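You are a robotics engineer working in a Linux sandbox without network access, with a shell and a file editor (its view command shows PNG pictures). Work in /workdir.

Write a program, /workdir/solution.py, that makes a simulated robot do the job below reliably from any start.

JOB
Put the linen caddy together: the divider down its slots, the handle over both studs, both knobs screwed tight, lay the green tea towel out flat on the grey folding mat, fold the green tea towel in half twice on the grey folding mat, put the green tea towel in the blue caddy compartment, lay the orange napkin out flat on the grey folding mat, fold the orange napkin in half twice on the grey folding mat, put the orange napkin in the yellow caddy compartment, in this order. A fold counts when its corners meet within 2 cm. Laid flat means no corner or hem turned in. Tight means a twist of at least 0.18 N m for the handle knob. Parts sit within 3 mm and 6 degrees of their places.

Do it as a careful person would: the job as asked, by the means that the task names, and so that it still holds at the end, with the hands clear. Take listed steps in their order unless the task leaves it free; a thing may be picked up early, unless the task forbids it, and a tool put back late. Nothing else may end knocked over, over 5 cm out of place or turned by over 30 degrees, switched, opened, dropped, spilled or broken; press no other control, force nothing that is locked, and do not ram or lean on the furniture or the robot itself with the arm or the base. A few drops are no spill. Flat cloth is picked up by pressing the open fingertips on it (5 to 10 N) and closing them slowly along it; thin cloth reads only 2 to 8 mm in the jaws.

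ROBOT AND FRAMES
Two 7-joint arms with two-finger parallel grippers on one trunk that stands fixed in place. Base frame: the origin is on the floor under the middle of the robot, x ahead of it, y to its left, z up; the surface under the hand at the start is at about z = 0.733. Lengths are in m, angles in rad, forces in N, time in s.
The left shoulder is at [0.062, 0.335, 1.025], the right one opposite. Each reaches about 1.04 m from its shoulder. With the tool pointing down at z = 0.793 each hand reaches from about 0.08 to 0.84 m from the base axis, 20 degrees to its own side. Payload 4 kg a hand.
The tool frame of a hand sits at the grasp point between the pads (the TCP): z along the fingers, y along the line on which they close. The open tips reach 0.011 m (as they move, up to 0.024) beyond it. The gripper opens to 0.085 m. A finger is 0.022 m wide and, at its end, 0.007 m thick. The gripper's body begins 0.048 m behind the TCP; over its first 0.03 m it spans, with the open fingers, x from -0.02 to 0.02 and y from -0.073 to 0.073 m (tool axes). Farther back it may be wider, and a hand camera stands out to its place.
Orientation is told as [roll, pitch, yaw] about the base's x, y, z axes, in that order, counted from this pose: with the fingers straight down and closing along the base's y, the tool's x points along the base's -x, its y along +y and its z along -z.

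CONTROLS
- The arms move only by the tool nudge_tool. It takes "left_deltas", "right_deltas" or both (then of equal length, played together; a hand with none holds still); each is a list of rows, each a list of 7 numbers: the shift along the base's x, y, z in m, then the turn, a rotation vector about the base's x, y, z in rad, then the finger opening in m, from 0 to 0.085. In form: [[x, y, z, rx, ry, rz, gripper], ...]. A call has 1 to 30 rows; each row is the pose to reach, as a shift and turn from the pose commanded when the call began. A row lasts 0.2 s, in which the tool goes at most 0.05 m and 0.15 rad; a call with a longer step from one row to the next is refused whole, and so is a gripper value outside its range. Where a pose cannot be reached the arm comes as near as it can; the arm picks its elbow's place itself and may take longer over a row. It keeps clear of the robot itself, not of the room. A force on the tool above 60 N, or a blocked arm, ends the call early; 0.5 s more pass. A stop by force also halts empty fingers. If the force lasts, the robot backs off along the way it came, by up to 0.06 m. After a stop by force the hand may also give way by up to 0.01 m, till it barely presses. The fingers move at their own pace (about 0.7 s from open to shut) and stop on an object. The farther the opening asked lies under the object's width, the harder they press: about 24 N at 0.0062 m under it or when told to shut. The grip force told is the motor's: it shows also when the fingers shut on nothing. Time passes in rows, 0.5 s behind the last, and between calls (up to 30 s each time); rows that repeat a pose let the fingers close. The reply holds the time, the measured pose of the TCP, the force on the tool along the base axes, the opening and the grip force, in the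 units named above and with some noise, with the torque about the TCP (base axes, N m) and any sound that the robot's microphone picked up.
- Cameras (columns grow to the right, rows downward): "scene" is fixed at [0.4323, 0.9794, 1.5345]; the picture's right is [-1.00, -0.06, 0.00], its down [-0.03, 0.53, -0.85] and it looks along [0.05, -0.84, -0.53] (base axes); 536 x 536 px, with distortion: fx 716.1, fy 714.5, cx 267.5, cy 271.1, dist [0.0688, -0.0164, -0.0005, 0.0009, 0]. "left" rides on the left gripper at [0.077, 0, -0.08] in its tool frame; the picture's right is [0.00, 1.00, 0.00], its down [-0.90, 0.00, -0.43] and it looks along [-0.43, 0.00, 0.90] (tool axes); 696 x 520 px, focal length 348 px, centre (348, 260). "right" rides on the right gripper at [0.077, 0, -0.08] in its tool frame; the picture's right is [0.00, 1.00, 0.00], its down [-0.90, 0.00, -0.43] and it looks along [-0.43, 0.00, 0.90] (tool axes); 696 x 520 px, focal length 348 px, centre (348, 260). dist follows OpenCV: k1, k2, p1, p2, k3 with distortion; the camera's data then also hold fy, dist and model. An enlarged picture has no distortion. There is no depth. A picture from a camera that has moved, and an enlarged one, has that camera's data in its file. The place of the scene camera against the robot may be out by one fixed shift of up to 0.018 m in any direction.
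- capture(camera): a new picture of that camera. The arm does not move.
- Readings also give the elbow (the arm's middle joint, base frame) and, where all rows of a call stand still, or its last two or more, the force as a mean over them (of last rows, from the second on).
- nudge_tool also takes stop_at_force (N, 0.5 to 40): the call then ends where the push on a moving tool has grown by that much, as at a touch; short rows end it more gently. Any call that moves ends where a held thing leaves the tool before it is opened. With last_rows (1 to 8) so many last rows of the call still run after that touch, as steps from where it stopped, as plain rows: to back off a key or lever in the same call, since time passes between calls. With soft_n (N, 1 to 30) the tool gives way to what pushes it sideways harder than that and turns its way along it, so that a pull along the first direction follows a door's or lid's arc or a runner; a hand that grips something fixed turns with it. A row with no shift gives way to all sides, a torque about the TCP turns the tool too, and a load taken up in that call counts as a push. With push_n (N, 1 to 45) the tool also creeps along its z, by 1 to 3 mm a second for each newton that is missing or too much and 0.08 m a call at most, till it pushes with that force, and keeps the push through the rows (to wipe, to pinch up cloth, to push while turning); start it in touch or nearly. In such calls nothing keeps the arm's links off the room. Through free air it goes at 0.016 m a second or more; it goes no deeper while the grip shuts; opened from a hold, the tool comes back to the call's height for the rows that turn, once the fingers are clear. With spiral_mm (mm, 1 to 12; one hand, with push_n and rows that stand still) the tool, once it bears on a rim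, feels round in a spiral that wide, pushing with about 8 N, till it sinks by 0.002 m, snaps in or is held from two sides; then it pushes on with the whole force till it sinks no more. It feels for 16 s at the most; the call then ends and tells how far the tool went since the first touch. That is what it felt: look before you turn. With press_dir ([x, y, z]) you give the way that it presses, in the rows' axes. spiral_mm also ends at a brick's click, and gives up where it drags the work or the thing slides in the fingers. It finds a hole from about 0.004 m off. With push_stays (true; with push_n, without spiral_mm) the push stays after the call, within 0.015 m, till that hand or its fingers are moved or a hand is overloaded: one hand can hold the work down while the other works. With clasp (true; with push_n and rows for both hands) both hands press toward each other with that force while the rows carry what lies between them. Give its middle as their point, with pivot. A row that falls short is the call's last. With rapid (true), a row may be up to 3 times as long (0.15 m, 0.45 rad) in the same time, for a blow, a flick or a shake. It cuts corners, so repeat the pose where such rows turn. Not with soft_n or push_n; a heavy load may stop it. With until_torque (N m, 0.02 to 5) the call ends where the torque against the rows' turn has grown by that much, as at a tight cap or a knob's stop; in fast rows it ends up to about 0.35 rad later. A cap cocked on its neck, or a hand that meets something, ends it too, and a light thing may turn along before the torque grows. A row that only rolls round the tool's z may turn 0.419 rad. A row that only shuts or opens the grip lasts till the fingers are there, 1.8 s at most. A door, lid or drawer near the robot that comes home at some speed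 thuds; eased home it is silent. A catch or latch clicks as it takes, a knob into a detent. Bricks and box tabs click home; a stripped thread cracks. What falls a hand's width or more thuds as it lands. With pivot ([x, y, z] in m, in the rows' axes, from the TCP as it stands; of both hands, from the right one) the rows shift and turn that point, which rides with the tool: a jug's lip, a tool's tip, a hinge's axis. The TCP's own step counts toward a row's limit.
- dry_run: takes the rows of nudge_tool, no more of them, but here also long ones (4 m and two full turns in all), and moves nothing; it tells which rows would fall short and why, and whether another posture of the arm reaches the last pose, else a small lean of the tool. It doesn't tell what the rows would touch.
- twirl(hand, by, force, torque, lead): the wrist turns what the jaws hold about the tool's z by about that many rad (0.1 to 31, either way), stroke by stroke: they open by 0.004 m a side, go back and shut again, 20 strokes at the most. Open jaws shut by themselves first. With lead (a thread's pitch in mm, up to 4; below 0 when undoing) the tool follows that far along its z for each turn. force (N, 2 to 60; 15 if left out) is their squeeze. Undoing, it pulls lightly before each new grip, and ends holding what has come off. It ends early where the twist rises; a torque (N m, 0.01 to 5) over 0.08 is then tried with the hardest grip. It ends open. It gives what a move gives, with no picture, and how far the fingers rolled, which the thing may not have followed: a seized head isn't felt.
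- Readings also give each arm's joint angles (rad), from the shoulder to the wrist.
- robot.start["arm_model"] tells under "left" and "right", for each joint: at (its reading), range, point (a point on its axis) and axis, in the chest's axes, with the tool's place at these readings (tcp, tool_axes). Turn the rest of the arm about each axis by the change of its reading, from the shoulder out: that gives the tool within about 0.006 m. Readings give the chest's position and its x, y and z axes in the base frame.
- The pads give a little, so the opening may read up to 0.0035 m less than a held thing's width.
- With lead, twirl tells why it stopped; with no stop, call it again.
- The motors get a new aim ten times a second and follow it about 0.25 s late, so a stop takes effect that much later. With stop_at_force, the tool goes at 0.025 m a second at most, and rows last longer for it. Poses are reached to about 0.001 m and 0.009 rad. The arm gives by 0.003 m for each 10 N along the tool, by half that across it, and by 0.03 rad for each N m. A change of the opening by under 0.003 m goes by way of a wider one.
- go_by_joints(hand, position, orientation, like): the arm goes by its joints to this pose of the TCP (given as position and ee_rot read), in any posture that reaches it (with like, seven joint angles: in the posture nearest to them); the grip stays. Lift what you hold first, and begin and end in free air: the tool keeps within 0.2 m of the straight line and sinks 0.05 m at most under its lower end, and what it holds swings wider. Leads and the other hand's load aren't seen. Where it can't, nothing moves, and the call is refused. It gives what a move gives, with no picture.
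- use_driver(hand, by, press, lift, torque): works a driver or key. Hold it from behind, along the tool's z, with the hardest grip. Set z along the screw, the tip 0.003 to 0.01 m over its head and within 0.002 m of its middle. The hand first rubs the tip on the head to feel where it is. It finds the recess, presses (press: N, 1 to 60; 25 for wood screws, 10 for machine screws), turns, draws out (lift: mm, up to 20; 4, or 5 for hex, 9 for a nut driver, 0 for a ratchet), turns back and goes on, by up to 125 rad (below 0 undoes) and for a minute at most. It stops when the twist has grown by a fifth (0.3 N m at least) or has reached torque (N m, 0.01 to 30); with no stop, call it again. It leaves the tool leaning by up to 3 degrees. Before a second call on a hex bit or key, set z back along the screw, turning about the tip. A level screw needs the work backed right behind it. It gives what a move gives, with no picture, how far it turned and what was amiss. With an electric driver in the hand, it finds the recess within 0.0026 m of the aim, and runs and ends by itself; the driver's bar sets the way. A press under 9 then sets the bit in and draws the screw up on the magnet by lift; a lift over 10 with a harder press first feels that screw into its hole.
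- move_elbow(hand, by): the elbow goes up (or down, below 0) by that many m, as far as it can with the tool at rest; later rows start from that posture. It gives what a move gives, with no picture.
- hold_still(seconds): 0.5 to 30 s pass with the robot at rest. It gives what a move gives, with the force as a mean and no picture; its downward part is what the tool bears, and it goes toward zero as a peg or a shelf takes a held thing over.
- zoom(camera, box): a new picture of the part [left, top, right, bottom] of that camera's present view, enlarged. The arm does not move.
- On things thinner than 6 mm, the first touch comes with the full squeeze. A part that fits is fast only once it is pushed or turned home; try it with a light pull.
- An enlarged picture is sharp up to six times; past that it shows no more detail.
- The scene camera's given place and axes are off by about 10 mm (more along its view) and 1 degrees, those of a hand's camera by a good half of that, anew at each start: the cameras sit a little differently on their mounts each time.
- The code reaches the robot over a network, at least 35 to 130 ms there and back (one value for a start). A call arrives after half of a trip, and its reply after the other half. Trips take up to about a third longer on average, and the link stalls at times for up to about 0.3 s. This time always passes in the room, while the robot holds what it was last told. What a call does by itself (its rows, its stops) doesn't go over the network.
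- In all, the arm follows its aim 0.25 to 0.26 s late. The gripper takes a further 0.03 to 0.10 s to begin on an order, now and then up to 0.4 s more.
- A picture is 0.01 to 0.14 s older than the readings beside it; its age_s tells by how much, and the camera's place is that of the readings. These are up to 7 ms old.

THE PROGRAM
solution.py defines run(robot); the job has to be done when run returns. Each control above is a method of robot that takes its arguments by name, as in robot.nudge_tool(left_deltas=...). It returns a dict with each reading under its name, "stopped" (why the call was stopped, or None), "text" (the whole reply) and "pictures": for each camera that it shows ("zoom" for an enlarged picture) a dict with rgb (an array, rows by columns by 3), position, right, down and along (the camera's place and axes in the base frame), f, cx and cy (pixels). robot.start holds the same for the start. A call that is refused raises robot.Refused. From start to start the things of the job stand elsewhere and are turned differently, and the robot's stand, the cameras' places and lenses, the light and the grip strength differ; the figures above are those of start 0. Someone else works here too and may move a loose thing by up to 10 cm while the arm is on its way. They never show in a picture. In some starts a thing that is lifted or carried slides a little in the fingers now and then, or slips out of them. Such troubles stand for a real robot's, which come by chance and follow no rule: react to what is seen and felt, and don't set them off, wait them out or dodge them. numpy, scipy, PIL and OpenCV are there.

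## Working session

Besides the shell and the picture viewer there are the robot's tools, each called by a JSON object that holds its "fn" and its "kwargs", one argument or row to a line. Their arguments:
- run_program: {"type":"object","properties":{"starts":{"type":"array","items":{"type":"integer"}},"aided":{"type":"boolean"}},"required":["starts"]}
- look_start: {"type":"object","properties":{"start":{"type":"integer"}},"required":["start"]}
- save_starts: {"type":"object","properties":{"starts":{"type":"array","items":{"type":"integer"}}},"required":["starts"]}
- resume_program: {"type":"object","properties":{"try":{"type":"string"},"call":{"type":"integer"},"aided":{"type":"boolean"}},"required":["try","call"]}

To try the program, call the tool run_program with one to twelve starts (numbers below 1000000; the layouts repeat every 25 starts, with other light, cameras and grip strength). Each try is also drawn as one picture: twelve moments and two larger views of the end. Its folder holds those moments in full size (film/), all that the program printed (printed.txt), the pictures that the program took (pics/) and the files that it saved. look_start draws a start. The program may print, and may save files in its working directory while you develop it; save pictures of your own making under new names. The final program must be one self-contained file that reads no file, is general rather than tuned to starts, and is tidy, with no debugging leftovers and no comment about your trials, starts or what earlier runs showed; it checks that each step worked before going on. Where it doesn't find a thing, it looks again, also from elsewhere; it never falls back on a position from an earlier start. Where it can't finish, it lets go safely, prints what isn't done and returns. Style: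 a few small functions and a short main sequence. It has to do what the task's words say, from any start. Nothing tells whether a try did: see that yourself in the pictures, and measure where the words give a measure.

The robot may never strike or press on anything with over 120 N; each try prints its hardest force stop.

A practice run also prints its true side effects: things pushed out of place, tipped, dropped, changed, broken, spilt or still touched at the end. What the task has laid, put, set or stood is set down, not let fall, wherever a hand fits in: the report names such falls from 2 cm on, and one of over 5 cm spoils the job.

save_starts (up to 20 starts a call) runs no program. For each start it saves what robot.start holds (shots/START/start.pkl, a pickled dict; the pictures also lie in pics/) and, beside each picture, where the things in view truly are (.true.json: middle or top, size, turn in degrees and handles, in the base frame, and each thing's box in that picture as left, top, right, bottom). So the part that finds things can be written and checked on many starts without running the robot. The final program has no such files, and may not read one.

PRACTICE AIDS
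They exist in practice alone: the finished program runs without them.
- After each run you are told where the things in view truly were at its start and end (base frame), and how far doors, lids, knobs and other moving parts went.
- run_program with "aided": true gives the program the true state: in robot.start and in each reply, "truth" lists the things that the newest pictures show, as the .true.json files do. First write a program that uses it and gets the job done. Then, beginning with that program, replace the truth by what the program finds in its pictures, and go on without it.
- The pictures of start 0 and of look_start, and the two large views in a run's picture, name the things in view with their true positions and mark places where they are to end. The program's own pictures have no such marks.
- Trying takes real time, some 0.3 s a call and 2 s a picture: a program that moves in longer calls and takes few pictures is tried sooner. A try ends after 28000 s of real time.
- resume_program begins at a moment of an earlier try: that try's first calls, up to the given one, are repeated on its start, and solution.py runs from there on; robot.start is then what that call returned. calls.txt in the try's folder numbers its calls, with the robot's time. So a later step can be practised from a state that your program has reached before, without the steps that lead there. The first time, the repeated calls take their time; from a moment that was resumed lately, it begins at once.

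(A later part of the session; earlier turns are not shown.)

{"fn": "run_program", "kwargs": {
  "starts": [0],
  "aided": true
}}

```text
start 0: the program ran to its end; ended at 22 s after 14 calls; force stops 0; side effects: none; picture: runs/003_start0/film.png
truly, at the start (base frame, m): caddy divider middle [0.62, -0.285, 0.761], turned -97.0 degrees; caddy handle middle [0.44, -0.12, 0.741], turned 177.0 degrees; handle knob middle [0.746, -0.272, 0.744], turned -176.0 degrees; handle knob middle [0.509, -0.248, 0.744], turned 71.0 degrees; green tea towel middle [0.402, 0.168, 0.746], its own corners [[0.376, 0.258, 0.731], [0.34, 0.185, 0.733], [0.513, 0.074, 0.731], [0.547, 0.149, 0.732]], 29% lying open; grey folding mat top [0.55, -0.185, 0.733], turned -90.0 degrees; blue caddy compartment top [0.429, -0.545, 0.736], turned -90.0 degrees; orange napkin middle [0.663, 0.147, 0.747], its own corners [[0.707, 0.174, 0.731], [0.751, 0.106, 0.731], [0.601, 0.043, 0.731], [0.611, 0.263, 0.731]], 33% lying open; yellow caddy compartment top [0.672, -0.545, 0.736], turned -90.0 degrees; linen caddy middle [0.54, -0.545, 0.805], turned -90.0 degrees; fountain tower middle [0.49, 0.378, 0.797], turned -90.0 degrees; fountain auger middle [0.585, 0.398, 0.819], turned -90.0 degrees; small tier middle [0.375, 0.393, 0.743], turned -90.0 degrees; peg stand middle [0.585, 0.398, 0.741], turned -90.0 degrees
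truly, at the end (base frame, m): caddy divider middle [0.62, -0.285, 0.761], turned -97.0 degrees; caddy handle middle [0.44, -0.12, 0.741], turned 177.0 degrees; handle knob middle [0.746, -0.272, 0.744], turned -176.0 degrees; handle knob middle [0.509, -0.248, 0.744], turned 71.0 degrees; green tea towel middle [0.402, 0.168, 0.746], its own corners [[0.376, 0.258, 0.731], [0.34, 0.185, 0.733], [0.513, 0.074, 0.731], [0.547, 0.149, 0.732]], 29% lying open; grey folding mat top [0.55, -0.185, 0.733], turned -90.0 degrees; orange napkin middle [0.663, 0.147, 0.747], its own corners [[0.707, 0.174, 0.731], [0.751, 0.106, 0.731], [0.601, 0.043, 0.731], [0.611, 0.263, 0.731]], 33% lying open; yellow caddy compartment top [0.672, -0.545, 0.736], turned -90.0 degrees; linen caddy middle [0.54, -0.545, 0.805], turned -90.0 degrees; fountain tower middle [0.49, 0.378, 0.797], turned -90.0 degrees; fountain auger middle [0.585, 0.398, 0.819], turned -90.0 degrees; small tier middle [0.375, 0.393, 0.743], turned -90.0 degrees; peg stand middle [0.585, 0.398, 0.741], turned -90.0 degrees
, 'size': [0.027, 0.026, 0.158], 'yaw': -90.0, 'tilt': 0, 'foot_top_z': [0.74, 0.898]}, {'name': 'small tier', 'centre': [0.375, 0.393, 0.743], 'size': [0.068, 0.068, 0.027], 'yaw': -90.0, 'tilt': 0, 'foot_top_z': [0.73, 0.757]}, {'name': 'peg stand', 'centre': [0.585, 0.398, 0.741], 'size': [0.056, 0.056, 0.022], 'yaw': -90.0, 'tilt': 0, 'foot_top_z': [0.73, 0.752]}], 'pictures': {}}
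[{"name": "caddy divider", "centre": [0.62, -0.285, 0.761], "size": [0.212, 0.015, 0.056], "yaw": -97.0, "tilt": 0, "foot_top_z": [0.733, 0.789]}, {"name": "caddy handle", "centre": [0.44, -0.12, 0.741], "size": [0.264, 0.026, 0.016], "yaw": 177.0, "tilt": 0, "foot_top_z": [0.733, 0.749]}, {"name": "handle knob", "centre": [0.746, -0.272, 0.744], "size": [0.03, 0.03, 0.023], "yaw": -176.0, "tilt": 0, "foot_top_z": [0.733, 0.756]}, {"name": "handle knob", "centre": [0.509, -0.248, 0.744], "size": [0.03, 0.03, 0.023], "yaw": 71.0, "tilt": 0, "foot_top_z": [0.733, 0.756]}, {"name": "green tea towel", "centre": [0.402, 0.168, 0.746], "corners": [[0.321, 0.215, 0.731], [0.514, 0.046, 0.736], [0.547, 0.149, 0.732], [0.367, 0.298, 0.739]], "top_z": 0.788, "own_corners": [[0.376, 0.258, 0.731], [0.34, 0.185, 0.733], [0.513, 0.074, 0.731], [0.547, 0.149, 0.732]], "lies_open": 0.29}, {"name": "grey folding mat", "top": [0.55, -0.185, 0.733], "size": [0.45, 0.56], "yaw": -90.0}, {"name": "orange napkin", "centre": [0.663, 0.147, 0.747], "corners": [[0.538, 0.184, 0.738], [0.607, 0.035, 0.74], [0.768, 0.174, 0.731], [0.611, 0.263, 0.731]], "top_z": 0.784, "own_corners": [[0.707, 0.174, 0.731], [0.751, 0.106, 0.731], [0.601, 0.043, 0.731], [0.611, 0.263, 0.731]], "lies_open": 0.33}, {"name": "yellow caddy compartment", "top": [0.672, -0.545, 0.736], "size": [0.212, 0.207], "yaw": -90.0}, {"name": "linen caddy", "centre": [0.54, -0.545, 0.805], "size": [0.254, 0.49, 0.15], "yaw": -90.0, "tilt": 0, "foot_top_z": [0.73, 0.88]}, {"name": "fountain tower", "centre": [0.49, 0.378, 0.797], "size": [0.042, 0.042, 0.134], "yaw": -90.0, "tilt": 0, "foot_top_z": [0.73, 0.864]}, {"name": "fountain auger", "centre": [0.585, 0.398, 0.819], "size": [0.027, 0.026, 0.158], "yaw": -90.0, "tilt": 0, "foot_top_z":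 [0.74, 0.898]}, {"name": "small tier", "centre": [0.375, 0.393, 0.743], "size": [0.068, 0.068, 0.027], "yaw": -90.0, "tilt": 0, "foot_top_z": [0.73, 0.757]}, {"name": "peg stand", "centre": [0.585, 0.398, 0.741], "size": [0.056, 0.056, 0.022], "yaw": -90.0, "tilt": 0, "foot_top_z": [0.73, 0.752]}]
```

```bash
cd /workdir; ls -R runs | head -60; cut -c1-600 runs/003_start0/printed.txt | head -60; cat runs/003_start0/calls.txt | cut -c1-200
```

```text
runs:
003_start0

runs/003_start0:
calls.txt
film
film.png
pics
printed.txt
solution.py

runs/003_start0/film:
00_0s.png
01_0s.png
02_3s.png
03_3s.png
04_9s.png
05_9s.png
06_22s.png
07_22s.png
08_22s.png
09_22s.png
10_22s.png
11_22s.png

runs/003_start0/pics:
000_left.json
000_left.png
000_right.json
000_right.png
000_scene.json
000_scene.png
002_right.json
002_right.png
003_scene.json
003_scene.png
005_right.json
005_right.png
006_zoom.json
006_zoom.png
008_right.json
008_right.png
012_right.json
012_right.png
016_scene.json
016_scene.png
/workdir/runs/003_start0 ['.link', 'solution.py', 'printed.txt', 'pics']
[{"name": "caddy divider", "centre": [0.62, -0.285, 0.761], "size": [0.212, 0.015, 0.056], "yaw": -97.0, "tilt": 0, "foot_top_z": [0.733, 0.789]}, {"name": "caddy handle", "centre": [0.44, -0.12, 0.741], "size": [0.264, 0.026, 0.016], "yaw": 177.0, "tilt": 0, "foot_top_z": [0.733, 0.749]}, {"name": "handle knob", "centre": [0.746, -0.272, 0.744], "size": [0.03, 0.03, 0.023], "yaw": -176.0, "tilt": 0, "foot_top_z": [0.733, 0.756]}, {"name": "handle knob", "centre": [0.509, -0.248, 0.744], "size": [0.03, 0.03, 0.023], "yaw": 71.0, "tilt": 0, "foot_top_z": [0.733, 0.756]}, {"name": "green tea tow
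go 6 0.8693361282348633 2.5 [0.5594, -0.5465, 0.9798] [0.56, -0.545, 0.98] [] ['stopped', 'text', 't', 'left_position', 'left_ee_rot', 'left_contact_force', 'left_moment', 'left_opening', 'left_grasp_force', 'left_joint angles', 'left_elbow', 'right_position', 'right_ee_rot', 'right_contact_force', 'right_moment', 'right_opening', 'right_grasp_force', 'right_joint angles', 'right_elbow', "right joints allow a turn about the tool's z of", 'chest position', 'chest axes', 'truth', 'pictures']
t: 2.5
left_position: [0.4567, 0.0556, 0.9942]
left_ee_rot: [0.0, 0.0, 0.0]
left_contact_force: [0.1, 0.3, 0.3]
left_moment: [-0.02, 0.01, -0.03]
left_opening: 0.0849
left_grasp_force: 0.0
left_joint angles: [0.393, 0.478, -0.332, 1.431, 0.157, 1.258, 2.403]
left_elbow: [0.2379, 0.2603, 1.399]
right_position: [0.5594, -0.5465, 0.9798]
right_ee_rot: [0.0, -0.002, 0.001]
right_contact_force: [-1.1, -0.2, -0.7]
right_moment: [0.0, -0.03, -0.03]
right_opening: 0.0852
right_grasp_force: 0.0
right_joint angles: [0.094, 0.763, 1.042, 1.25, -0.644, 1.468, -2.267]
right_elbow: [0.3537, -0.3115, 1.3262]
right joints allow a turn about the tool's z of: [0.873, -6.283]
chest position: [0.0002, 0.0001, 1.0248]
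chest axes: [[1.0, 0.0, 0.0], [0.0, 1.0, 0.0], [0.0, 0.0, 1.0]]
cap 0.6706640720367432 None taken ['stopped', 'text', 'taken', 'truth', 'pictures']
cap 0.5696959495544434 None taken ['stopped', 'text', 'taken', 'truth', 'pictures']
go 3 0.6592106819152832 4.6 [0.5281, -0.4301, 0.921] [0.53, -0.43, 0.92] [] ['stopped', 'text', 't', 'left_position', 'left_ee_rot', 'left_contact_force', 'left_moment', 'left_opening', 'left_grasp_force', 'left_joint angles', 'left_elbow', 'right_position', 'right_ee_rot', 'right_contact_force', 'right_moment', 'right_opening', 'right_grasp_force', 'right_joint angles', 'right_elbow', "right joints allow a turn about the tool's z of", 'chest position', 'chest axes', 'truth', 'pictures']
zoom 0.395676851272583 2.60 times; it has an f, cx and cy of its own {'position': array([ 0.4524, -0.4301,  1.0004]), 'right': array([-0.002 ,  1.    , -0.0017]), 'down': array([0.9024, 0.0026, 0.4309]), 'along': array([ 4.309e-01, -7.000e-04, -9.024e-01]), 'f': 905.8, 'cx': 342.8, 'cy': 156.0, 'age_s': 0.035, 'rgb': (520, 696, 3)}
go 6 0.6757550239562988 6.5 [0.5305, -0.6614, 0.9164] [0.53, -0.66, 0.92] [] ['stopped', 'text', 't', 'left_position', 'left_ee_rot', 'left_contact_force', 'left_moment', 'left_opening', 'left_grasp_force', 'left_joint angles', 'left_elbow', 'right_position', 'right_ee_rot', 'right_contact_force', 'right_moment', 'right_opening', 'right_grasp_force', 'right_joint angles', 'right_elbow', "right joints allow a turn about the tool's z of", 'chest position', 'chest axes', 'truth', 'pictures']
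go 10 0.864748477935791 9.2 [0.4983, -0.2488, 0.9195] [0.5, -0.25, 0.92] [] ['stopped', 'text', 't', 'left_position', 'left_ee_rot', 'left_contact_force', 'left_moment', 'left_opening', 'left_grasp_force', 'left_joint angles', 'left_elbow', 'right_position', 'right_ee_rot', 'right_contact_force', 'right_moment', 'right_opening', 'right_grasp_force', 'right_joint angles', 'right_elbow', "right joints allow a turn about the tool's z of", 'chest position', 'chest axes', 'truth', 'pictures']
go 3 0.8602375984191895 11.1 [0.4984, -0.2481, 0.8014] [0.5, -0.25, 0.8] [] ['stopped', 'text', 't', 'left_position', 'left_ee_rot', 'left_contact_force', 'left_moment', 'left_opening', 'left_grasp_force', 'left_joint angles', 'left_elbow', 'right_position', 'right_ee_rot', 'right_contact_force', 'right_moment', 'right_opening', 'right_grasp_force', 'right_joint angles', 'right_elbow', "right joints allow a turn about the tool's z of", 'chest position', 'chest axes', 'truth', 'pictures']
hold 2.8592960834503174 21.8
dry 0.4229257106781006 {'stopped': None, 'text': 'right hand would fall short: row 1, 2, 3 (row 1: joint 7 at its end (1 is at the shoulder); short by 0.024 m and 0.0 rad; no clear posture reaches the last pose from here)', 'right hand would fall short': 'row 1, 2, 3 (row 1: joint 7 at its end (1 is at the shoulder); short by 0.024 m and 0.0 rad; no clear posture reaches the last pose from here)', 'truth': [{'name': 'caddy divider', 'centre': [0.62, -0.285, 0.761], 'size': [0.212, 0.015, 0.056], 'yaw': -97.0, 'tilt': 0, 'foot_top_z': [0.733, 0.789]}, {'name': 'caddy handle', 'centre': [0.44, -
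[{"name": "caddy divider", "centre": [0.62, -0.285, 0.761], "size": [0.212, 0.015, 0.056], "yaw": -97.0, "tilt": 0, "foot_top_z": [0.733, 0.789]}, {"name": "caddy handle", "centre": [0.44, -0.12, 0.741], "size": [0.264, 0.026, 0.016], "yaw": 177.0, "tilt": 0, "foot_top_z": [0.733, 0.749]}, {"name": "handle knob", "centre": [0.746, -0.272, 0.744], "size": [0.03, 0.03, 0.023], "yaw": -176.0, "tilt": 0, "foot_top_z": [0.733, 0.756]}, {"name": "handle knob", "centre": [0.509, -0.248, 0.744], "size": [0.03, 0.03, 0.023], "yaw": 71.0, "tilt": 0, "foot_top_z": [0.733, 0.756]}, {"name": "green tea tow
1 2.5 s nudge_tool
2 2.6 s capture
3 2.7 s capture
4 4.6 s nudge_tool
5 4.7 s capture
6 4.8 s zoom
7 6.5 s nudge_tool
8 6.6 s capture
9 9.2 s nudge_tool
10 11.1 s nudge_tool
11 11.2 s capture
12 21.8 s hold_still
13 21.8 s dry_run
14 21.9 s capture
```

```bash
cd /workdir; cat > dev/mont.py <<'EOF'
#!/usr/bin/env python3
"""mont.py out cols width files..."""
import sys, cv2, numpy as np, os
def mont(files, cols, w, label=True):
    ims=[]
    for f in files:
        im=cv2.imread(f) if isinstance(f,str) else f
        h=int(round(im.shape[0]*w/im.shape[1]))
        im=cv2.resize(im,(w,h),interpolation=cv2.INTER_AREA if w<im.shape[1] else cv2.INTER_CUBIC)
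        if label and isinstance(f,str):
            t='/'.join(p for p in f.split('/')[-3:] if p not in('pics','runs'))[:-4]
            cv2.putText(im,t,(3,13),0,0.42,(0,0,0),3); cv2.putText(im,t,(3,13),0,0.42,(0,255,255),1)
        ims.append(im)
    H=max(i.shape[0] for i in ims)
    ims=[np.pad(i,((0,H-i.shape[0]),(0,0),(0,0))) for i in ims]
    while len(ims)%cols: ims.append(np.zeros_like(ims[0]))
    return np.vstack([np.hstack(ims[r:r+cols]) for r in range(0,len(ims),cols)])
if __name__=='__main__':
    cv2.imwrite(sys.argv[1],mont(sys.argv[4:],int(sys.argv[2]),int(sys.argv[3])))
EOF
chmod +x dev/mont.py; P=runs/003_start0/pics; dev/mont.py view/a.png 2 696 $P/002_right.png $P/005_right.png $P/006_zoom.png $P/008_right.png $P/012_right.png $P/016_scene.png
```

```text
(no output)
```

View /workdir/view/a.png

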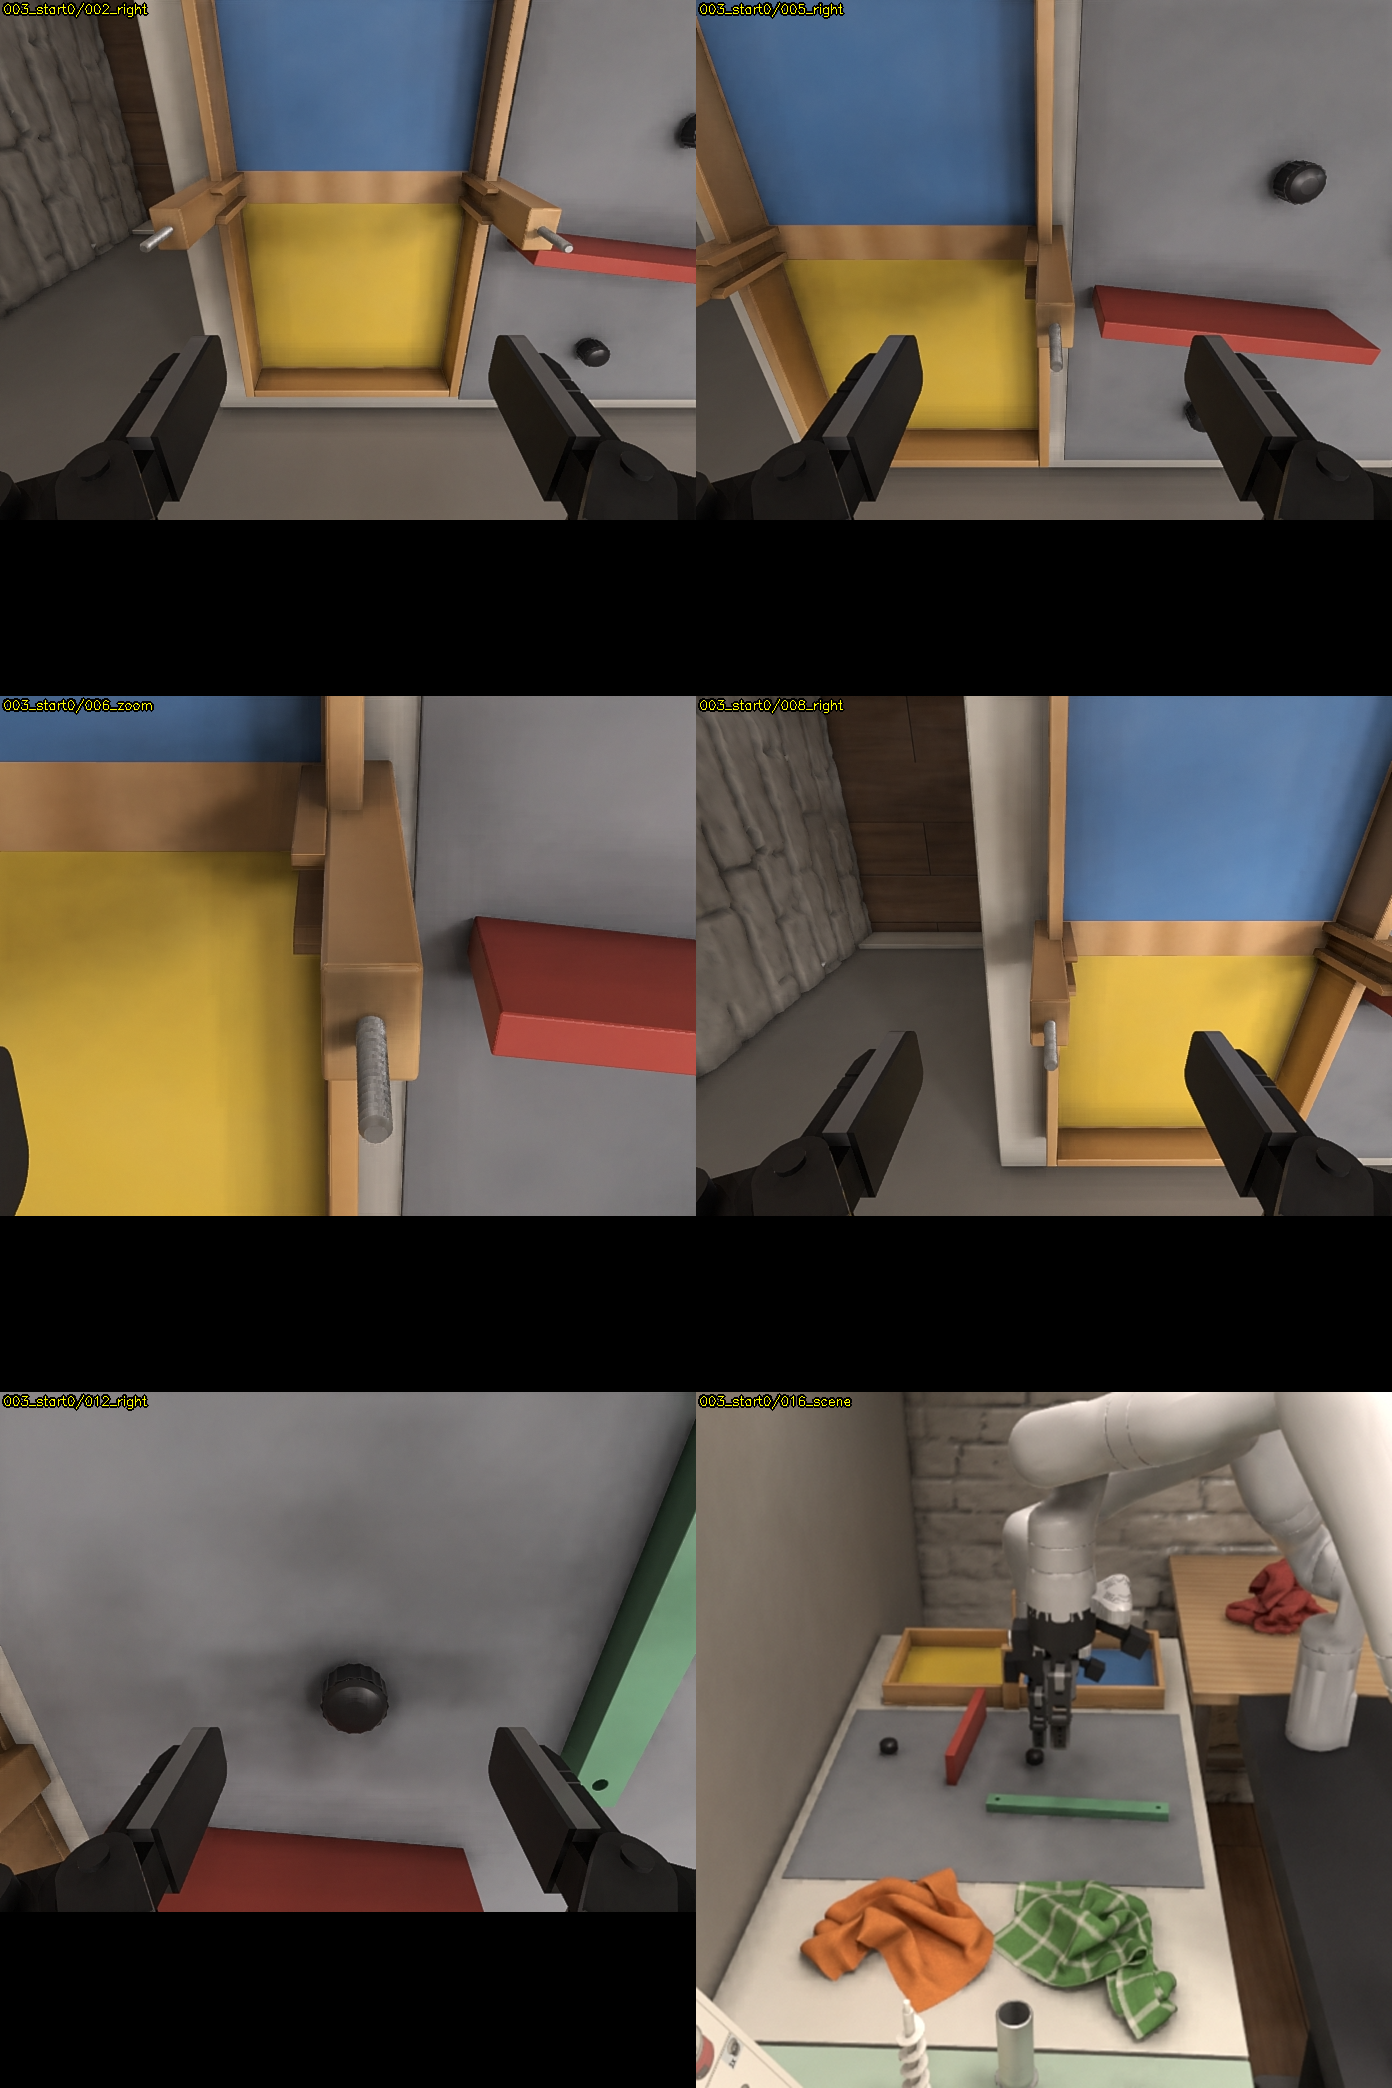

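```bash
cd /workdir; cat > dev/base.py <<'EOF'
import cv2
import numpy as np
from scipy.optimize import least_squares
from scipy.spatial.transform import Rotation

TABLE_Z, MAT_Z = 0.730, 0.733
SHOULDER = {"left": np.array([0.06, 0.33, 1.025]), "right": np.array([0.06, -0.33, 1.025])}
WRIST_REACH, WRIST_TO_TCP = 0.70, 0.31
FINGERS_DOWN = np.diag([-1.0, 1.0, -1.0])
UP = np.array([0.0, 0.0, 1.0])
OPEN = 0.085


class Failed(Exception):
    """A step that could not be done."""


def unit(v):
    return np.asarray(v, float) / (np.linalg.norm(v) + 1e-12)


def heading(v):
    return np.arctan2(v[1], v[0])


def ray(angle):
    return np.array([np.cos(angle), np.sin(angle), 0.0])


def at(point, z):
    return np.array([point[0], point[1], z])


def pose(point, yaw, lean=(0, 0)):
    """x, y, z, the yaw, and the angles by which the fingers point off the vertical toward x and y."""
    return np.array([*point, yaw, lean[0], lean[1]], float)


def axes_of(p):
    return (Rotation.from_rotvec([p[5], -p[4], 0]) * Rotation.from_rotvec([0, 0, p[3]])).as_matrix() @ FINGERS_DOWN


class Rig:
    """The robot with its newest readings, moved by absolute poses."""

    def __init__(self, robot):
        self.robot, self.last = robot, robot.start
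        if "left_position" not in self.last:
            self.last = robot.hold_still(seconds=0.5)
        self.grip = {h: OPEN if self.last[h + "_grasp_force"] < 3 else 0.0 for h in SHOULDER}
        self.mount = {"left": np.zeros(6), "right": np.zeros(6), "scene": np.zeros(6)}

    def call(self, name, **args):
        self.last = getattr(self.robot, name)(**args)
        return self.last

    def read(self, hand, what):
        return np.array(self.last[f"{hand}_{what}"])

    def pose(self, hand):
        point = self.read(hand, "position")
        turn = Rotation.from_euler("xyz", self.read(hand, "ee_rot"))
        fingers = turn.apply(-UP)
        lean = unit(fingers[:2]) * np.arccos(np.clip(-fingers[2], -1, 1))
        yaw = (Rotation.from_rotvec([-lean[1], lean[0], 0]) * turn).as_rotvec()[2]
        wrist = self.read(hand, "joint angles")[6] * (1 if hand == "right" else -1)
        about = heading(point - SHOULDER[hand]) + np.pi + wrist
        return pose(point, yaw + 2 * np.pi * np.round((about - yaw) / (2 * np.pi)), lean)

    def move(self, paths, grip=None, speed=0.22, **options):
        """Takes each hand through its list of poses, the hands in step. True if nothing stopped it."""
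        paths = {h: np.vstack([self.pose(h), p]) for h, p in paths.items()}
        steps = np.array([np.diff(p, axis=0) for p in paths.values()])
        turns = np.abs(steps[..., 3]) + np.linalg.norm(steps[..., 4:], axis=-1)
        rows = np.maximum(np.linalg.norm(steps[..., :3], axis=-1) / (0.2 * speed), turns / 0.14).max(axis=0)
        knots = np.r_[0, np.cumsum(rows + 1e-6)]
        times = np.linspace(0, knots[-1], int(np.ceil(knots[-1])) + 1)
        paths = {h: np.column_stack([np.interp(times, knots, c) for c in p.T]) for h, p in paths.items()}
        if grip is not None:
            self.grip.update(dict.fromkeys(paths, grip))
        for first in range(0, len(times) - 1, 30):
            deltas = {f"{h}_deltas": [self.row(p[first], q, self.grip[h]) for q in p[first + 1:first + 31]]
                      for h, p in paths.items()}
            if self.call("nudge_tool", **deltas, **options)["stopped"]:
                return False
        return True

    @staticmethod
    def row(start, end, opening):
        turn = Rotation.from_matrix(axes_of(end) @ axes_of(start).T).as_rotvec()
        return [float(v) for v in (*(end - start)[:3], *turn, opening)]

    def settle(self, hand, target, within=0.0004):
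        for _ in range(4):
            error = self.pose(hand) - target
            if np.linalg.norm(error[:3]) < within and np.abs(error[3:]).max() < 0.004:
                return
            self.move({hand: target})

    def fingers(self, hands, opening, rows=1, **options):
        deltas = {f"{h}_deltas": [[0.0] * 6 + [float(g)] for g in np.linspace(self.grip[h], opening, rows + 1)[1:]]
                  for h in hands}
        self.grip.update(dict.fromkeys(hands, opening))
        return self.call("nudge_tool", **deltas, **options)


def wrist_yaw(hand, point, yaw, prefer, period=np.pi):
    """Of the yaws a period apart, the one that the wrist allows there and that is nearest the preferred one."""
    low = heading(np.asarray(point)[:2] - SHOULDER[hand][:2]) + 0.3
    options = np.arange(low + (yaw - low) % period, low + 2 * np.pi - 0.6, period)
    return options[np.argmin(np.abs(options - prefer))] if len(options) else low
EOF
cat > dev/util.py <<'EOF'
import time, numpy as np
np.set_printoptions(precision=4, suppress=True, linewidth=200)
class Log:
    """wraps robot; logs each call compactly"""
    def __init__(self, robot, level=1):
        self._r=robot; self.start=robot.start; self.Refused=robot.Refused; self.n=0; self.level=level
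        self.truth={}; self._upd(robot.start); self.f=open('log.txt','w'); self.t0=time.time(); self.t=0
    def _upd(self,r):
        k=0
        for t in r.get('truth') or []:
            n=t['name']
            if n=='handle knob': n+=str(k); k+=1
            self.truth[n]=t
    def __getattr__(self,name):
        fn=getattr(self._r,name)
        def f(**a):
            t=time.time()
            try: r=fn(**a)
            except self.Refused as e:
                self.n+=1; print(self.n,name,'REFUSED',e,file=self.f,flush=True); raise
            self.n+=1; self._upd(r); self.t=r.get('t',self.t)
            hs=[h for h in('left','right') if h+'_deltas' in a or a.get('hand')==h]
            o={k:(len(v) if 'deltas' in k else (np.round(v,3).tolist() if not isinstance(v,(str,bool)) else v)) for k,v in a.items()}
            s=f"{self.n} t={self.t} ({time.time()-t:.1f}s) {name} {o}"
            for h in hs:
                if h+'_position' in r: s+=f" | {h[0].upper()} p{r[h+'_position']} r{r[h+'_ee_rot']} F{r[h+'_contact_force']} M{r[h+'_moment']} o{r[h+'_opening']} g{r[h+'_grasp_force']} q7={r[h+'_joint angles'][6]}"
            std=('stopped','text','t','truth','pictures','taken','chest position','chest axes')
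            ex={k:v for k,v in r.items() if k not in std and not any(k==h+'_'+w for h in('left','right') for w in('position','ee_rot','contact_force','moment','opening','grasp_force','joint angles','elbow')) and 'joints allow' not in k}
            if r['stopped']: s+=f" STOP:{r['stopped']}"
            if ex and name!='zoom': s+=f" {ex}"
            print(s.replace(', ',','),file=self.f,flush=True)
            return r
        return f
    def note(self,*a):
        print(f'[{self.n} t={self.t}]',*a); print('#',*a,file=self.f,flush=True)
EOF
cat > dev/aided_asm.py <<'EOF'
from base import *
def assemble(rig, rb):
    H='right'
    T=dict(rb.truth)
    c=np.array(T['linen caddy']['centre']); mid=c+[0.02,0,0]
    def pick(t,z,open_,yaw):
        p=np.array(t['centre'])
        rig.move({H:[pose(at(rig.pose(H),0.93),rig.pose(H)[3]),pose(at(p,0.93),yaw),pose(at(p,z+0.04),yaw)]},grip=open_)
        rig.move({H:pose(at(p,z),yaw)},speed=0.1); rig.settle(H,pose(at(p,z),yaw))
        rig.fingers([H],0.0)
        rig.move({H:pose(at(p,0.95),yaw)})
        rb.capture(camera=H)
    t=T['caddy divider']; yaw=wrist_yaw(H,t['centre'],np.radians(t['yaw']),np.pi/2)
    pick(t,0.782,0.045,yaw)
    Y=np.pi/2
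    rig.move({H:[pose(at(mid,0.95),Y),pose(at(mid,0.915),Y)]}); rig.settle(H,pose(at(mid,0.915),Y))
    rb.capture(camera=H)
    rig.move({H:pose(at(mid,0.85),Y)},stop_at_force=6); rb.capture(camera=H)
    rig.move({H:pose(at(mid,0.775),Y)},stop_at_force=15); rb.capture(camera=H)
    rb.note(rb.truth['caddy divider'])
    rig.fingers([H],0.045)
    t=T['caddy handle']; yaw=wrist_yaw(H,t['centre'],np.radians(t['yaw']),np.pi/2)
    pick(t,0.759,0.05,yaw)
    rb.note(rb.truth['caddy handle'])
    rig.move({H:[pose(at(mid,0.95),Y),pose(at(mid,0.915),Y)]}); rig.settle(H,pose(at(mid,0.915),Y))
    rig.move({H:pose(at(mid,0.86),Y)},stop_at_force=10); rb.capture(camera=H)
    rb.note(rb.truth['caddy handle'])
    rig.fingers([H],0.05)
    for k,sg in ((0,-1),(1,1)):
        t=T[f'handle knob{k}']
        pick(t,0.759,0.055,1.0)
        s=mid+[0,sg*0.117,0]
        rig.move({H:[pose(at(s,0.95),Y),pose(at(s,0.915),Y)]}); rig.settle(H,pose(at(s,0.915),Y))
        rig.move({H:pose(at(s,0.88),Y)},stop_at_force=5,speed=0.01); rb.capture(camera=H)
        for i in range(4):
            r=rig.call('twirl',hand=H,by=31,lead=1.5,torque=0.25)
            rb.note(r['text'][-400:])
            rb.note([t for t in rb.capture(camera=H)['truth'] if 'knob' in t['name']])
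            if 'tight' in r['text'] or r['stopped']: break
        rig.fingers([H],0.05)
    rig.move({H:[pose(at(s,1.0),Y),pose(at(mid,1.0),Y)]})
    rb.note(rb.capture(camera=H)['truth'])
EOF
cat > solution.py <<'EOF'
import sys; sys.path.insert(0,'/workdir/dev')
from base import *; from util import *
import aided_asm
def run(robot):
    rb=Log(robot); rig=Rig(rb)
    aided_asm.assemble(rig,rb)
    print(' '*3000)
EOF
```

```text
(no output)
```

{"fn": "run_program", "kwargs": {
  "starts": [0],
  "aided": true
}}

```text
start 0: the program ran to its end; ended at 466 s after 83 calls; force stops 0; side effects: none; picture: runs/004_start0/film.png
truly, at the start (base frame, m): caddy divider middle [0.62, -0.285, 0.761], turned -97.0 degrees; caddy handle middle [0.44, -0.12, 0.741], turned 177.0 degrees; handle knob middle [0.746, -0.272, 0.744], turned -176.0 degrees; handle knob middle [0.509, -0.248, 0.744], turned 71.0 degrees; green tea towel middle [0.402, 0.168, 0.746], its own corners [[0.376, 0.258, 0.731], [0.34, 0.185, 0.733], [0.513, 0.074, 0.731], [0.547, 0.149, 0.732]], 29% lying open; grey folding mat top [0.55, -0.185, 0.733], turned -90.0 degrees; blue caddy compartment top [0.429, -0.545, 0.736], turned -90.0 degrees; orange napkin middle [0.663, 0.147, 0.747], its own corners [[0.707, 0.174, 0.731], [0.751, 0.106, 0.731], [0.601, 0.043, 0.731], [0.611, 0.263, 0.731]], 33% lying open; yellow caddy compartment top [0.672, -0.545, 0.736], turned -90.0 degrees; linen caddy middle [0.54, -0.545, 0.805], turned -90.0 degrees; fountain tower middle [0.49, 0.378, 0.797], turned -90.0 degrees; fountain auger middle [0.585, 0.398, 0.819], turned -90.0 degrees; small tier middle [0.375, 0.393, 0.743], turned -90.0 degrees; peg stand middle [0.585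, 0.398, 0.741], turned -90.0 degrees
truly, at the end (base frame, m): caddy divider middle [0.56, -0.544, 0.794], turned -90.0 degrees; caddy handle middle [0.561, -0.544, 0.858], turned 90.0 degrees; handle knob middle [0.56, -0.661, 0.877], turned -163.0 degrees; handle knob middle [0.56, -0.427, 0.877], turned -42.0 degrees; green tea towel middle [0.402, 0.168, 0.746], its own corners [[0.376, 0.258, 0.731], [0.34, 0.185, 0.733], [0.513, 0.074, 0.731], [0.547, 0.149, 0.732]], 29% lying open; grey folding mat top [0.55, -0.185, 0.733], turned -90.0 degrees; blue caddy compartment top [0.428, -0.544, 0.736], turned -90.0 degrees; orange napkin middle [0.663, 0.147, 0.747], its own corners [[0.707, 0.174, 0.731], [0.751, 0.106, 0.731], [0.601, 0.043, 0.731], [0.611, 0.263, 0.731]], 33% lying open; yellow caddy compartment top [0.671, -0.545, 0.736], turned -90.0 degrees; linen caddy middle [0.54, -0.544, 0.805], turned -90.0 degrees; fountain tower middle [0.49, 0.378, 0.797], turned -90.0 degrees; fountain auger middle [0.585, 0.398, 0.819], turned -90.0 degrees; small tier middle [0.375, 0.393, 0.743], turned -90.0 degrees; peg stand middle [0.585, 0.398, 0.741], turned -90.0 degrees
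```

```bash
cd /workdir; cut -c1-420 runs/004_start0/log.txt | sed 's/nudge_tool//; s/right_deltas//' | grep -E "STOP|twirl|^#|stop_at" | head -40; cd runs/004_start0/pics; ls *.png | tr '\n' ' '
```

```text
14 t=17.6 (1.6s)  {'': 2,'stop_at_force': 6} | R p[0.5593,-0.546,0.8509] r[-0.006,-0.003,1.571] F[0.7,2.3,-1.0] M[0.1,-0.04,0.02] o0.0148 g23.7 q7=-0.787
16 t=20.4 (1.5s)  {'': 2,'stop_at_force': 15} | R p[0.5602,-0.5446,0.8148] r[-0.005,0.0,1.569] F[0.8,-0.2,-0.4] M[0.01,-0.01,-0.01] o0.0148 g23.8 q7=-0.757 STOP:stopped in row 2 (right hand): the force on the tool changed by as much as was asked; the commanded pose now lies on the row's line,as far along as the tool got {'stopped in row 2 (right hand)': "the force on the tool changed by as much 
# {'name': 'caddy divider', 'centre': [0.56, -0.545, 0.794], 'size': [0.212, 0.015, 0.056], 'yaw': -90.0, 'tilt': 3, 'foot_top_z': [0.76, 0.827]}
# {'name': 'caddy handle', 'centre': [0.439, -0.122, 0.929], 'size': [0.264, 0.026, 0.016], 'yaw': 177.0, 'tilt': 0, 'foot_top_z': [0.92, 0.938]}
33 t=41.8 (1.5s)  {'': 2,'stop_at_force': 10} | R p[0.561,-0.5446,0.877] r[0.002,-0.004,1.573] F[0.2,-0.2,0.8] M[0.09,0.02,0.06] o0.026 g23.6 q7=-0.798 STOP:stopped in row 2 (right hand): the force on the tool changed by as much as was asked; the commanded pose now lies on the row's line,as far along as the tool got {'stopped in row 2 (right hand)': "the force on the tool changed by as much as w
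# {'name': 'caddy handle', 'centre': [0.561, -0.544, 0.858], 'size': [0.264, 0.026, 0.016], 'yaw': 90.0, 'tilt': 0, 'foot_top_z': [0.85, 0.866]}
50 t=63.9 (2.0s)  {'': 18,'stop_at_force': 5} | R p[0.5596,-0.6625,0.8969] r[-0.004,0.002,1.572] F[1.3,0.2,0.8] M[0.04,-0.04,0.02] o0.0295 g24.1 q7=-0.674 STOP:stopped in row 13 (right hand): the force on the tool changed by as much as was asked; the commanded pose now lies on the row's line,as far along as the tool got {'stopped in row 13 (right hand)': "the force on the tool changed by as much
52 t=125.3 (32.8s) twirl {'hand': 'right','by': 31,'lead': 1.5,'torque': 0.25} | R p[0.5593,-0.6608,0.8945] r[-0.012,-0.002,-0.704] F[0.2,0.3,-0.5] M[-0.02,0.04,-0.02] o0.0439 g0.1 q7=-2.866 {'left_mean force': [-0.08,0.03,0.01],'right_mean force': [-0.09,0.01,-0.24],'fingers rolled': 14.835,'strokes': 6}
# contact_force: [0.2, 0.3, -0.5]
# [{'name': 'handle knob', 'centre': [0.56, -0.662, 0.881], 'size': [0.03, 0.03, 0.023], 'yaw': 91.0, 'tilt': 0, 'foot_top_z': [0.87, 0.893]}, {'name': 'handle knob', 'centre': [0.509, -0.248, 0.744], 'size': [0.03, 0.03, 0.023], 'yaw': 71.0, 'tilt': 0, 'foot_top_z': [0.733, 0.756]}]
54 t=197.6 (40.3s) twirl {'hand': 'right','by': 31,'lead': 1.5,'torque': 0.25} | R p[0.5602,-0.661,0.8927] r[0.0,0.012,-0.71] F[0.9,0.8,-1.5] M[-0.01,0.01,-0.03] o0.0439 g0.0 q7=-2.878 {'left_mean force': [-0.06,0.12,-0.02],'right_mean force': [0.06,-0.2,0.05],'fingers rolled': 15.708,'strokes': 6}
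# ht_contact_force: [0.9, 0.8, -1.5]
# [{'name': 'handle knob', 'centre': [0.56, -0.661, 0.879], 'size': [0.03, 0.03, 0.023], 'yaw': -87.0, 'tilt': 0, 'foot_top_z': [0.867, 0.89]}, {'name': 'handle knob', 'centre': [0.509, -0.248, 0.744], 'size': [0.03, 0.03, 0.023], 'yaw': 71.0, 'tilt': 0, 'foot_top_z': [0.733, 0.756]}]
56 t=247.9 (29.5s) twirl {'hand': 'right','by': 31,'lead': 1.5,'torque': 0.25} | R p[0.5601,-0.6617,0.8907] r[0.003,-0.012,2.128] F[0.5,-1.3,-0.4] M[-0.01,0.0,0.01] o0.0439 g0.0 q7=-0.333 STOP:the twist at the wrist rose to the torque asked for {'left_mean force': [0.05,0.06,0.06],'right_mean force': [-0.02,-0.03,0.13],'fingers rolled': 7.4,'strokes': 5}
# , -0.03, 0.13]
# [{'name': 'handle knob', 'centre': [0.56, -0.661, 0.877], 'size': [0.03, 0.03, 0.023], 'yaw': -163.0, 'tilt': 0, 'foot_top_z': [0.866, 0.889]}, {'name': 'handle knob', 'centre': [0.509, -0.248, 0.744], 'size': [0.03, 0.03, 0.023], 'yaw': 71.0, 'tilt': 0, 'foot_top_z': [0.733, 0.756]}]
73 t=267.0 (1.5s)  {'': 18,'stop_at_force': 5} | R p[0.5605,-0.429,0.9042] r[-0.003,0.0,1.576] F[-0.4,1.2,1.0] M[-0.03,-0.03,-0.01] o0.0292 g23.4 q7=-1.19 STOP:stopped in row 9 (right hand): the force on the tool changed by as much as was asked; the commanded pose now lies on the row's line,as far along as the tool got {'stopped in row 9 (right hand)': "the force on the tool changed by as much a
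75 t=328.3 (33.2s) twirl {'hand': 'right','by': 31,'lead': 1.5,'torque': 0.25} | R p[0.5611,-0.4274,0.9021] r[-0.01,0.002,-0.533] F[0.0,0.6,0.1] M[0.01,0.01,0.01] o0.0431 g0.1 q7=-2.986 {'left_mean force': [-0.15,-0.05,-0.21],'right_mean force': [-0.15,-0.15,0.1],'fingers rolled': 14.661,'strokes': 6}
# ght_contact_force: [0.0, 0.6, 0.1]
# [{'name': 'handle knob', 'centre': [0.56, -0.661, 0.877], 'size': [0.03, 0.03, 0.023], 'yaw': -163.0, 'tilt': 0, 'foot_top_z': [0.866, 0.889]}, {'name': 'handle knob', 'centre': [0.56, -0.427, 0.881], 'size': [0.03, 0.03, 0.023], 'yaw': -16.0, 'tilt': 0, 'foot_top_z': [0.87, 0.893]}]
77 t=400.0 (39.1s) twirl {'hand': 'right','by': 31,'lead': 1.5,'torque': 0.25} | R p[0.5603,-0.4269,0.8994] r[0.002,0.016,-0.539] F[0.5,0.0,-0.2] M[0.01,0.0,0.0] o0.0444 g0.0 q7=-2.974 {'left_mean force': [0.05,-0.25,-0.06],'right_mean force': [-0.07,-0.17,-0.01],'fingers rolled': 15.708,'strokes': 6}
# ght_contact_force: [0.5, 0.0, -0.2]
# [{'name': 'handle knob', 'centre': [0.56, -0.661, 0.877], 'size': [0.03, 0.03, 0.023], 'yaw': -163.0, 'tilt': 0, 'foot_top_z': [0.866, 0.889]}, {'name': 'handle knob', 'centre': [0.56, -0.427, 0.879], 'size': [0.03, 0.03, 0.023], 'yaw': 165.0, 'tilt': 0, 'foot_top_z': [0.867, 0.89]}]
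79 t=462.7 (36.2s) twirl {'hand': 'right','by': 31,'lead': 1.5,'torque': 0.25} | R p[0.5603,-0.4276,0.8988] r[0.007,-0.01,2.124] F[0.1,-0.2,-0.6] M[0.02,0.0,0.02] o0.0444 g0.0 q7=-0.682 STOP:the twist at the wrist rose to the torque asked for {'left_mean force': [-0.21,0.01,-0.11],'right_mean force': [-0.08,0.09,-0.13],'fingers rolled': 9.756,'strokes': 6}
# 8, 0.09, -0.13]
# [{'name': 'handle knob', 'centre': [0.56, -0.661, 0.877], 'size': [0.03, 0.03, 0.023], 'yaw': -163.0, 'tilt': 0, 'foot_top_z': [0.866, 0.889]}, {'name': 'handle knob', 'centre': [0.56, -0.427, 0.877], 'size': [0.03, 0.03, 0.023], 'yaw': -42.0, 'tilt': 0, 'foot_top_z': [0.866, 0.889]}]
# [{'name': 'caddy divider', 'centre': [0.56, -0.544, 0.794], 'size': [0.212, 0.015, 0.056], 'yaw': -90.0, 'tilt': 3, 'foot_top_z': [0.761, 0.827]}, {'name': 'caddy handle', 'centre': [0.561, -0.544, 0.858], 'size': [0.264, 0.026, 0.016], 'yaw': 90.0, 'tilt': 0, 'foot_top_z': [0.85, 0.866]}, {'name': 'handle knob', 'centre': [0.56, -0.661, 0.877], 'size': [0.03, 0.03, 0.023], 'yaw': -163.0, 'tilt': 0, 'foot_top_z': [
000_left.png 000_right.png 000_scene.png 008_right.png 015_right.png 018_right.png 020_right.png 032_right.png 040_right.png 053_right.png 062_right.png 065_right.png 068_right.png 071_right.png 081_right.png 089_right.png 092_right.png 095_right.png 098_right.png 101_right.png 
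```

```bash
cd /workdir; P=runs/004_start0/pics; dev/mont.py view/a.png 3 520 $P/015_right.png $P/018_right.png $P/020_right.png $P/040_right.png $P/062_right.png $P/101_right.png;  cut -c1-230 runs/004_start0/log.txt | sed 's/nudge_tool//; s/right_deltas//' | sed -n '1,13p;40,55p'
```

```text
1 t=3.8 (1.3s)  {'': 16} | R p[0.6192,-0.2864,0.8207] r[-0.006,0.002,1.45] F[1.0,-0.1,-0.6] M[0.0,0.03,-0.01] o0.0453 g0.0 q7=-1.37
2 t=4.8 (0.4s)  {'': 2} | R p[0.6194,-0.2841,0.7833] r[0.007,-0.003,1.449] F[-0.2,-0.8,-0.6] M[0.03,0.0,-0.01] o0.0453 g0.0 q7=-1.351
3 t=5.5 (0.3s)  {'': 1} | R p[0.6201,-0.2841,0.7824] r[-0.003,0.004,1.449] F[0.9,-0.2,1.0] M[-0.01,-0.02,0.01] o0.0453 g0.1 q7=-1.353
4 t=6.3 (0.6s)  {'': 1} | R p[0.6203,-0.285,0.7822] r[-0.002,-0.002,1.45] F[-0.7,1.6,0.5] M[-0.07,0.01,0.01] o0.0453 g0.0 q7=-1.346
5 t=7.5 (0.5s)  {'': 1} | R p[0.6204,-0.2851,0.7828] r[0.005,-0.005,1.449] F[-0.6,0.7,2.2] M[0.05,0.0,-0.01] o0.0148 g23.6 q7=-1.349 {'left_mean force': [0.05,-0.05,-0.02],'right_mean force': [0.13,0.05,0.62]
6 t=9.0 (0.8s)  {'': 4} | R p[0.6191,-0.2853,0.9495] r[0.0,0.003,1.447] F[-0.1,0.3,0.3] M[0.0,-0.01,0.01] o0.0148 g23.9 q7=-1.463
7 t=9.0 (0.6s) capture {'camera': 'right'}
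8 t=11.2 (1.2s)  {'': 7} | R p[0.5625,-0.5447,0.917] r[-0.007,0.002,1.569] F[0.4,-0.1,-1.5] M[-0.03,0.01,0.01] o0.0148 g24.1 q7=-0.836
9 t=12.0 (0.7s)  {'': 1} | R p[0.5599,-0.5454,0.9145] r[0.002,0.002,1.569] F[-0.5,-1.0,-1.4] M[0.04,0.03,0.01] o0.0148 g24.0 q7=-0.836
10 t=12.8 (0.4s)  {'': 1} | R p[0.56,-0.5454,0.9143] r[0.002,-0.007,1.569] F[0.4,-0.4,-1.3] M[-0.01,-0.01,-0.01] o0.0148 g24.0 q7=-0.831
11 t=13.6 (0.4s)  {'': 1} | R p[0.5608,-0.5446,0.9151] r[0.001,0.002,1.578] F[-0.2,-0.7,-2.1] M[-0.03,-0.01,-0.03] o0.0148 g23.9 q7=-0.831
12 t=14.4 (0.4s)  {'': 1} | R p[0.5592,-0.5448,0.9141] r[0.002,0.002,1.569] F[0.3,-0.3,-1.1] M[0.0,-0.02,0.0] o0.0148 g24.2 q7=-0.836
13 t=14.4 (0.5s) capture {'camera': 'right'}
37 t=47.1 (0.4s)  {'': 2} | R p[0.7465,-0.2713,0.7603] r[0.002,0.004,0.998] F[-0.4,-0.1,0.1] M[0.04,0.02,0.0] o0.055 g0.1 q7=-1.974
38 t=47.9 (0.6s)  {'': 1} | R p[0.7462,-0.2711,0.7592] r[-0.005,-0.003,0.998] F[0.0,-0.7,-0.4] M[0.0,0.02,-0.01] o0.055 g0.0 q7=-1.963
39 t=48.6 (0.3s)  {'': 1} | R p[0.7463,-0.2717,0.759] r[0.002,0.004,0.998] F[0.2,-0.5,0.5] M[0.01,0.0,0.02] o0.055 g0.1 q7=-1.97
40 t=49.5 (0.3s)  {'': 1} | R p[0.7468,-0.2719,0.7604] r[0.0,-0.007,1.004] F[0.1,0.5,0.6] M[-0.04,0.05,0.03] o0.055 g0.1 q7=-1.958
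41 t=50.3 (0.3s)  {'': 1} | R p[0.7452,-0.2736,0.7584] r[0.0,-0.005,1.004] F[-0.1,0.0,0.8] M[0.01,-0.02,0.02] o0.055 g0.1 q7=-1.951
42 t=51.5 (0.6s)  {'': 1} | R p[0.7454,-0.2736,0.7587] r[0.0,0.004,0.997] F[0.0,0.0,-0.2] M[-0.01,0.0,-0.03] o0.0295 g23.3 q7=-1.967 {'left_mean force': [0.01,0.18,0.07],'right_mean force': [0.13,-0.08,0.39]}
43 t=53.1 (1.0s)  {'': 5} | R p[0.7452,-0.2691,0.9501] r[0.002,-0.003,1.006] F[0.3,-0.1,-1.7] M[0.02,0.04,-0.03] o0.0295 g23.9 q7=-2.108
44 t=53.1 (0.8s) capture {'camera': 'right'}
45 t=56.8 (2.2s)  {'': 11} | R p[0.5645,-0.6627,0.9135] r[0.0,0.002,1.564] F[-0.2,-0.1,0.1] M[-0.03,0.0,0.03] o0.0295 g23.5 q7=-0.7
46 t=58.3 (0.8s)  {'': 1} | R p[0.559,-0.6628,0.9155] r[0.0,0.002,1.573] F[-0.4,-0.2,-0.5] M[-0.02,0.0,0.0] o0.0295 g23.7 q7=-0.682
47 t=59.1 (0.8s)  {'': 1} | R p[0.5591,-0.6629,0.9156] r[0.0,0.002,1.573] F[0.0,-0.6,0.6] M[-0.03,-0.06,0.0] o0.0295 g23.2 q7=-0.682
48 t=59.9 (0.5s)  {'': 1} | R p[0.5587,-0.6618,0.9139] r[0.002,-0.007,1.572] F[-0.4,-0.4,-0.4] M[0.03,0.0,0.04] o0.0295 g23.8 q7=-0.681
49 t=60.6 (0.5s)  {'': 1} | R p[0.5603,-0.6618,0.9158] r[0.002,0.002,1.563] F[0.5,0.2,-0.7] M[-0.01,0.02,-0.01] o0.0295 g23.6 q7=-0.695
50 t=63.9 (2.0s)  {'': 18,'stop_at_force': 5} | R p[0.5596,-0.6625,0.8969] r[-0.004,0.002,1.572] F[1.3,0.2,0.8] M[0.04,-0.04,0.02] o0.0295 g24.1 q7=-0.674 STOP:stopped in row 13 (right hand): the force on the
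51 t=63.9 (0.8s) capture {'camera': 'right'}
52 t=125.3 (32.8s) twirl {'hand': 'right','by': 31,'lead': 1.5,'torque': 0.25} | R p[0.5593,-0.6608,0.8945] r[-0.012,-0.002,-0.704] F[0.2,0.3,-0.5] M[-0.02,0.04,-0.02] o0.0439 g0.1 q7=-2.866 {'left_mean force': [-0.08,0.03,0.01],'
```

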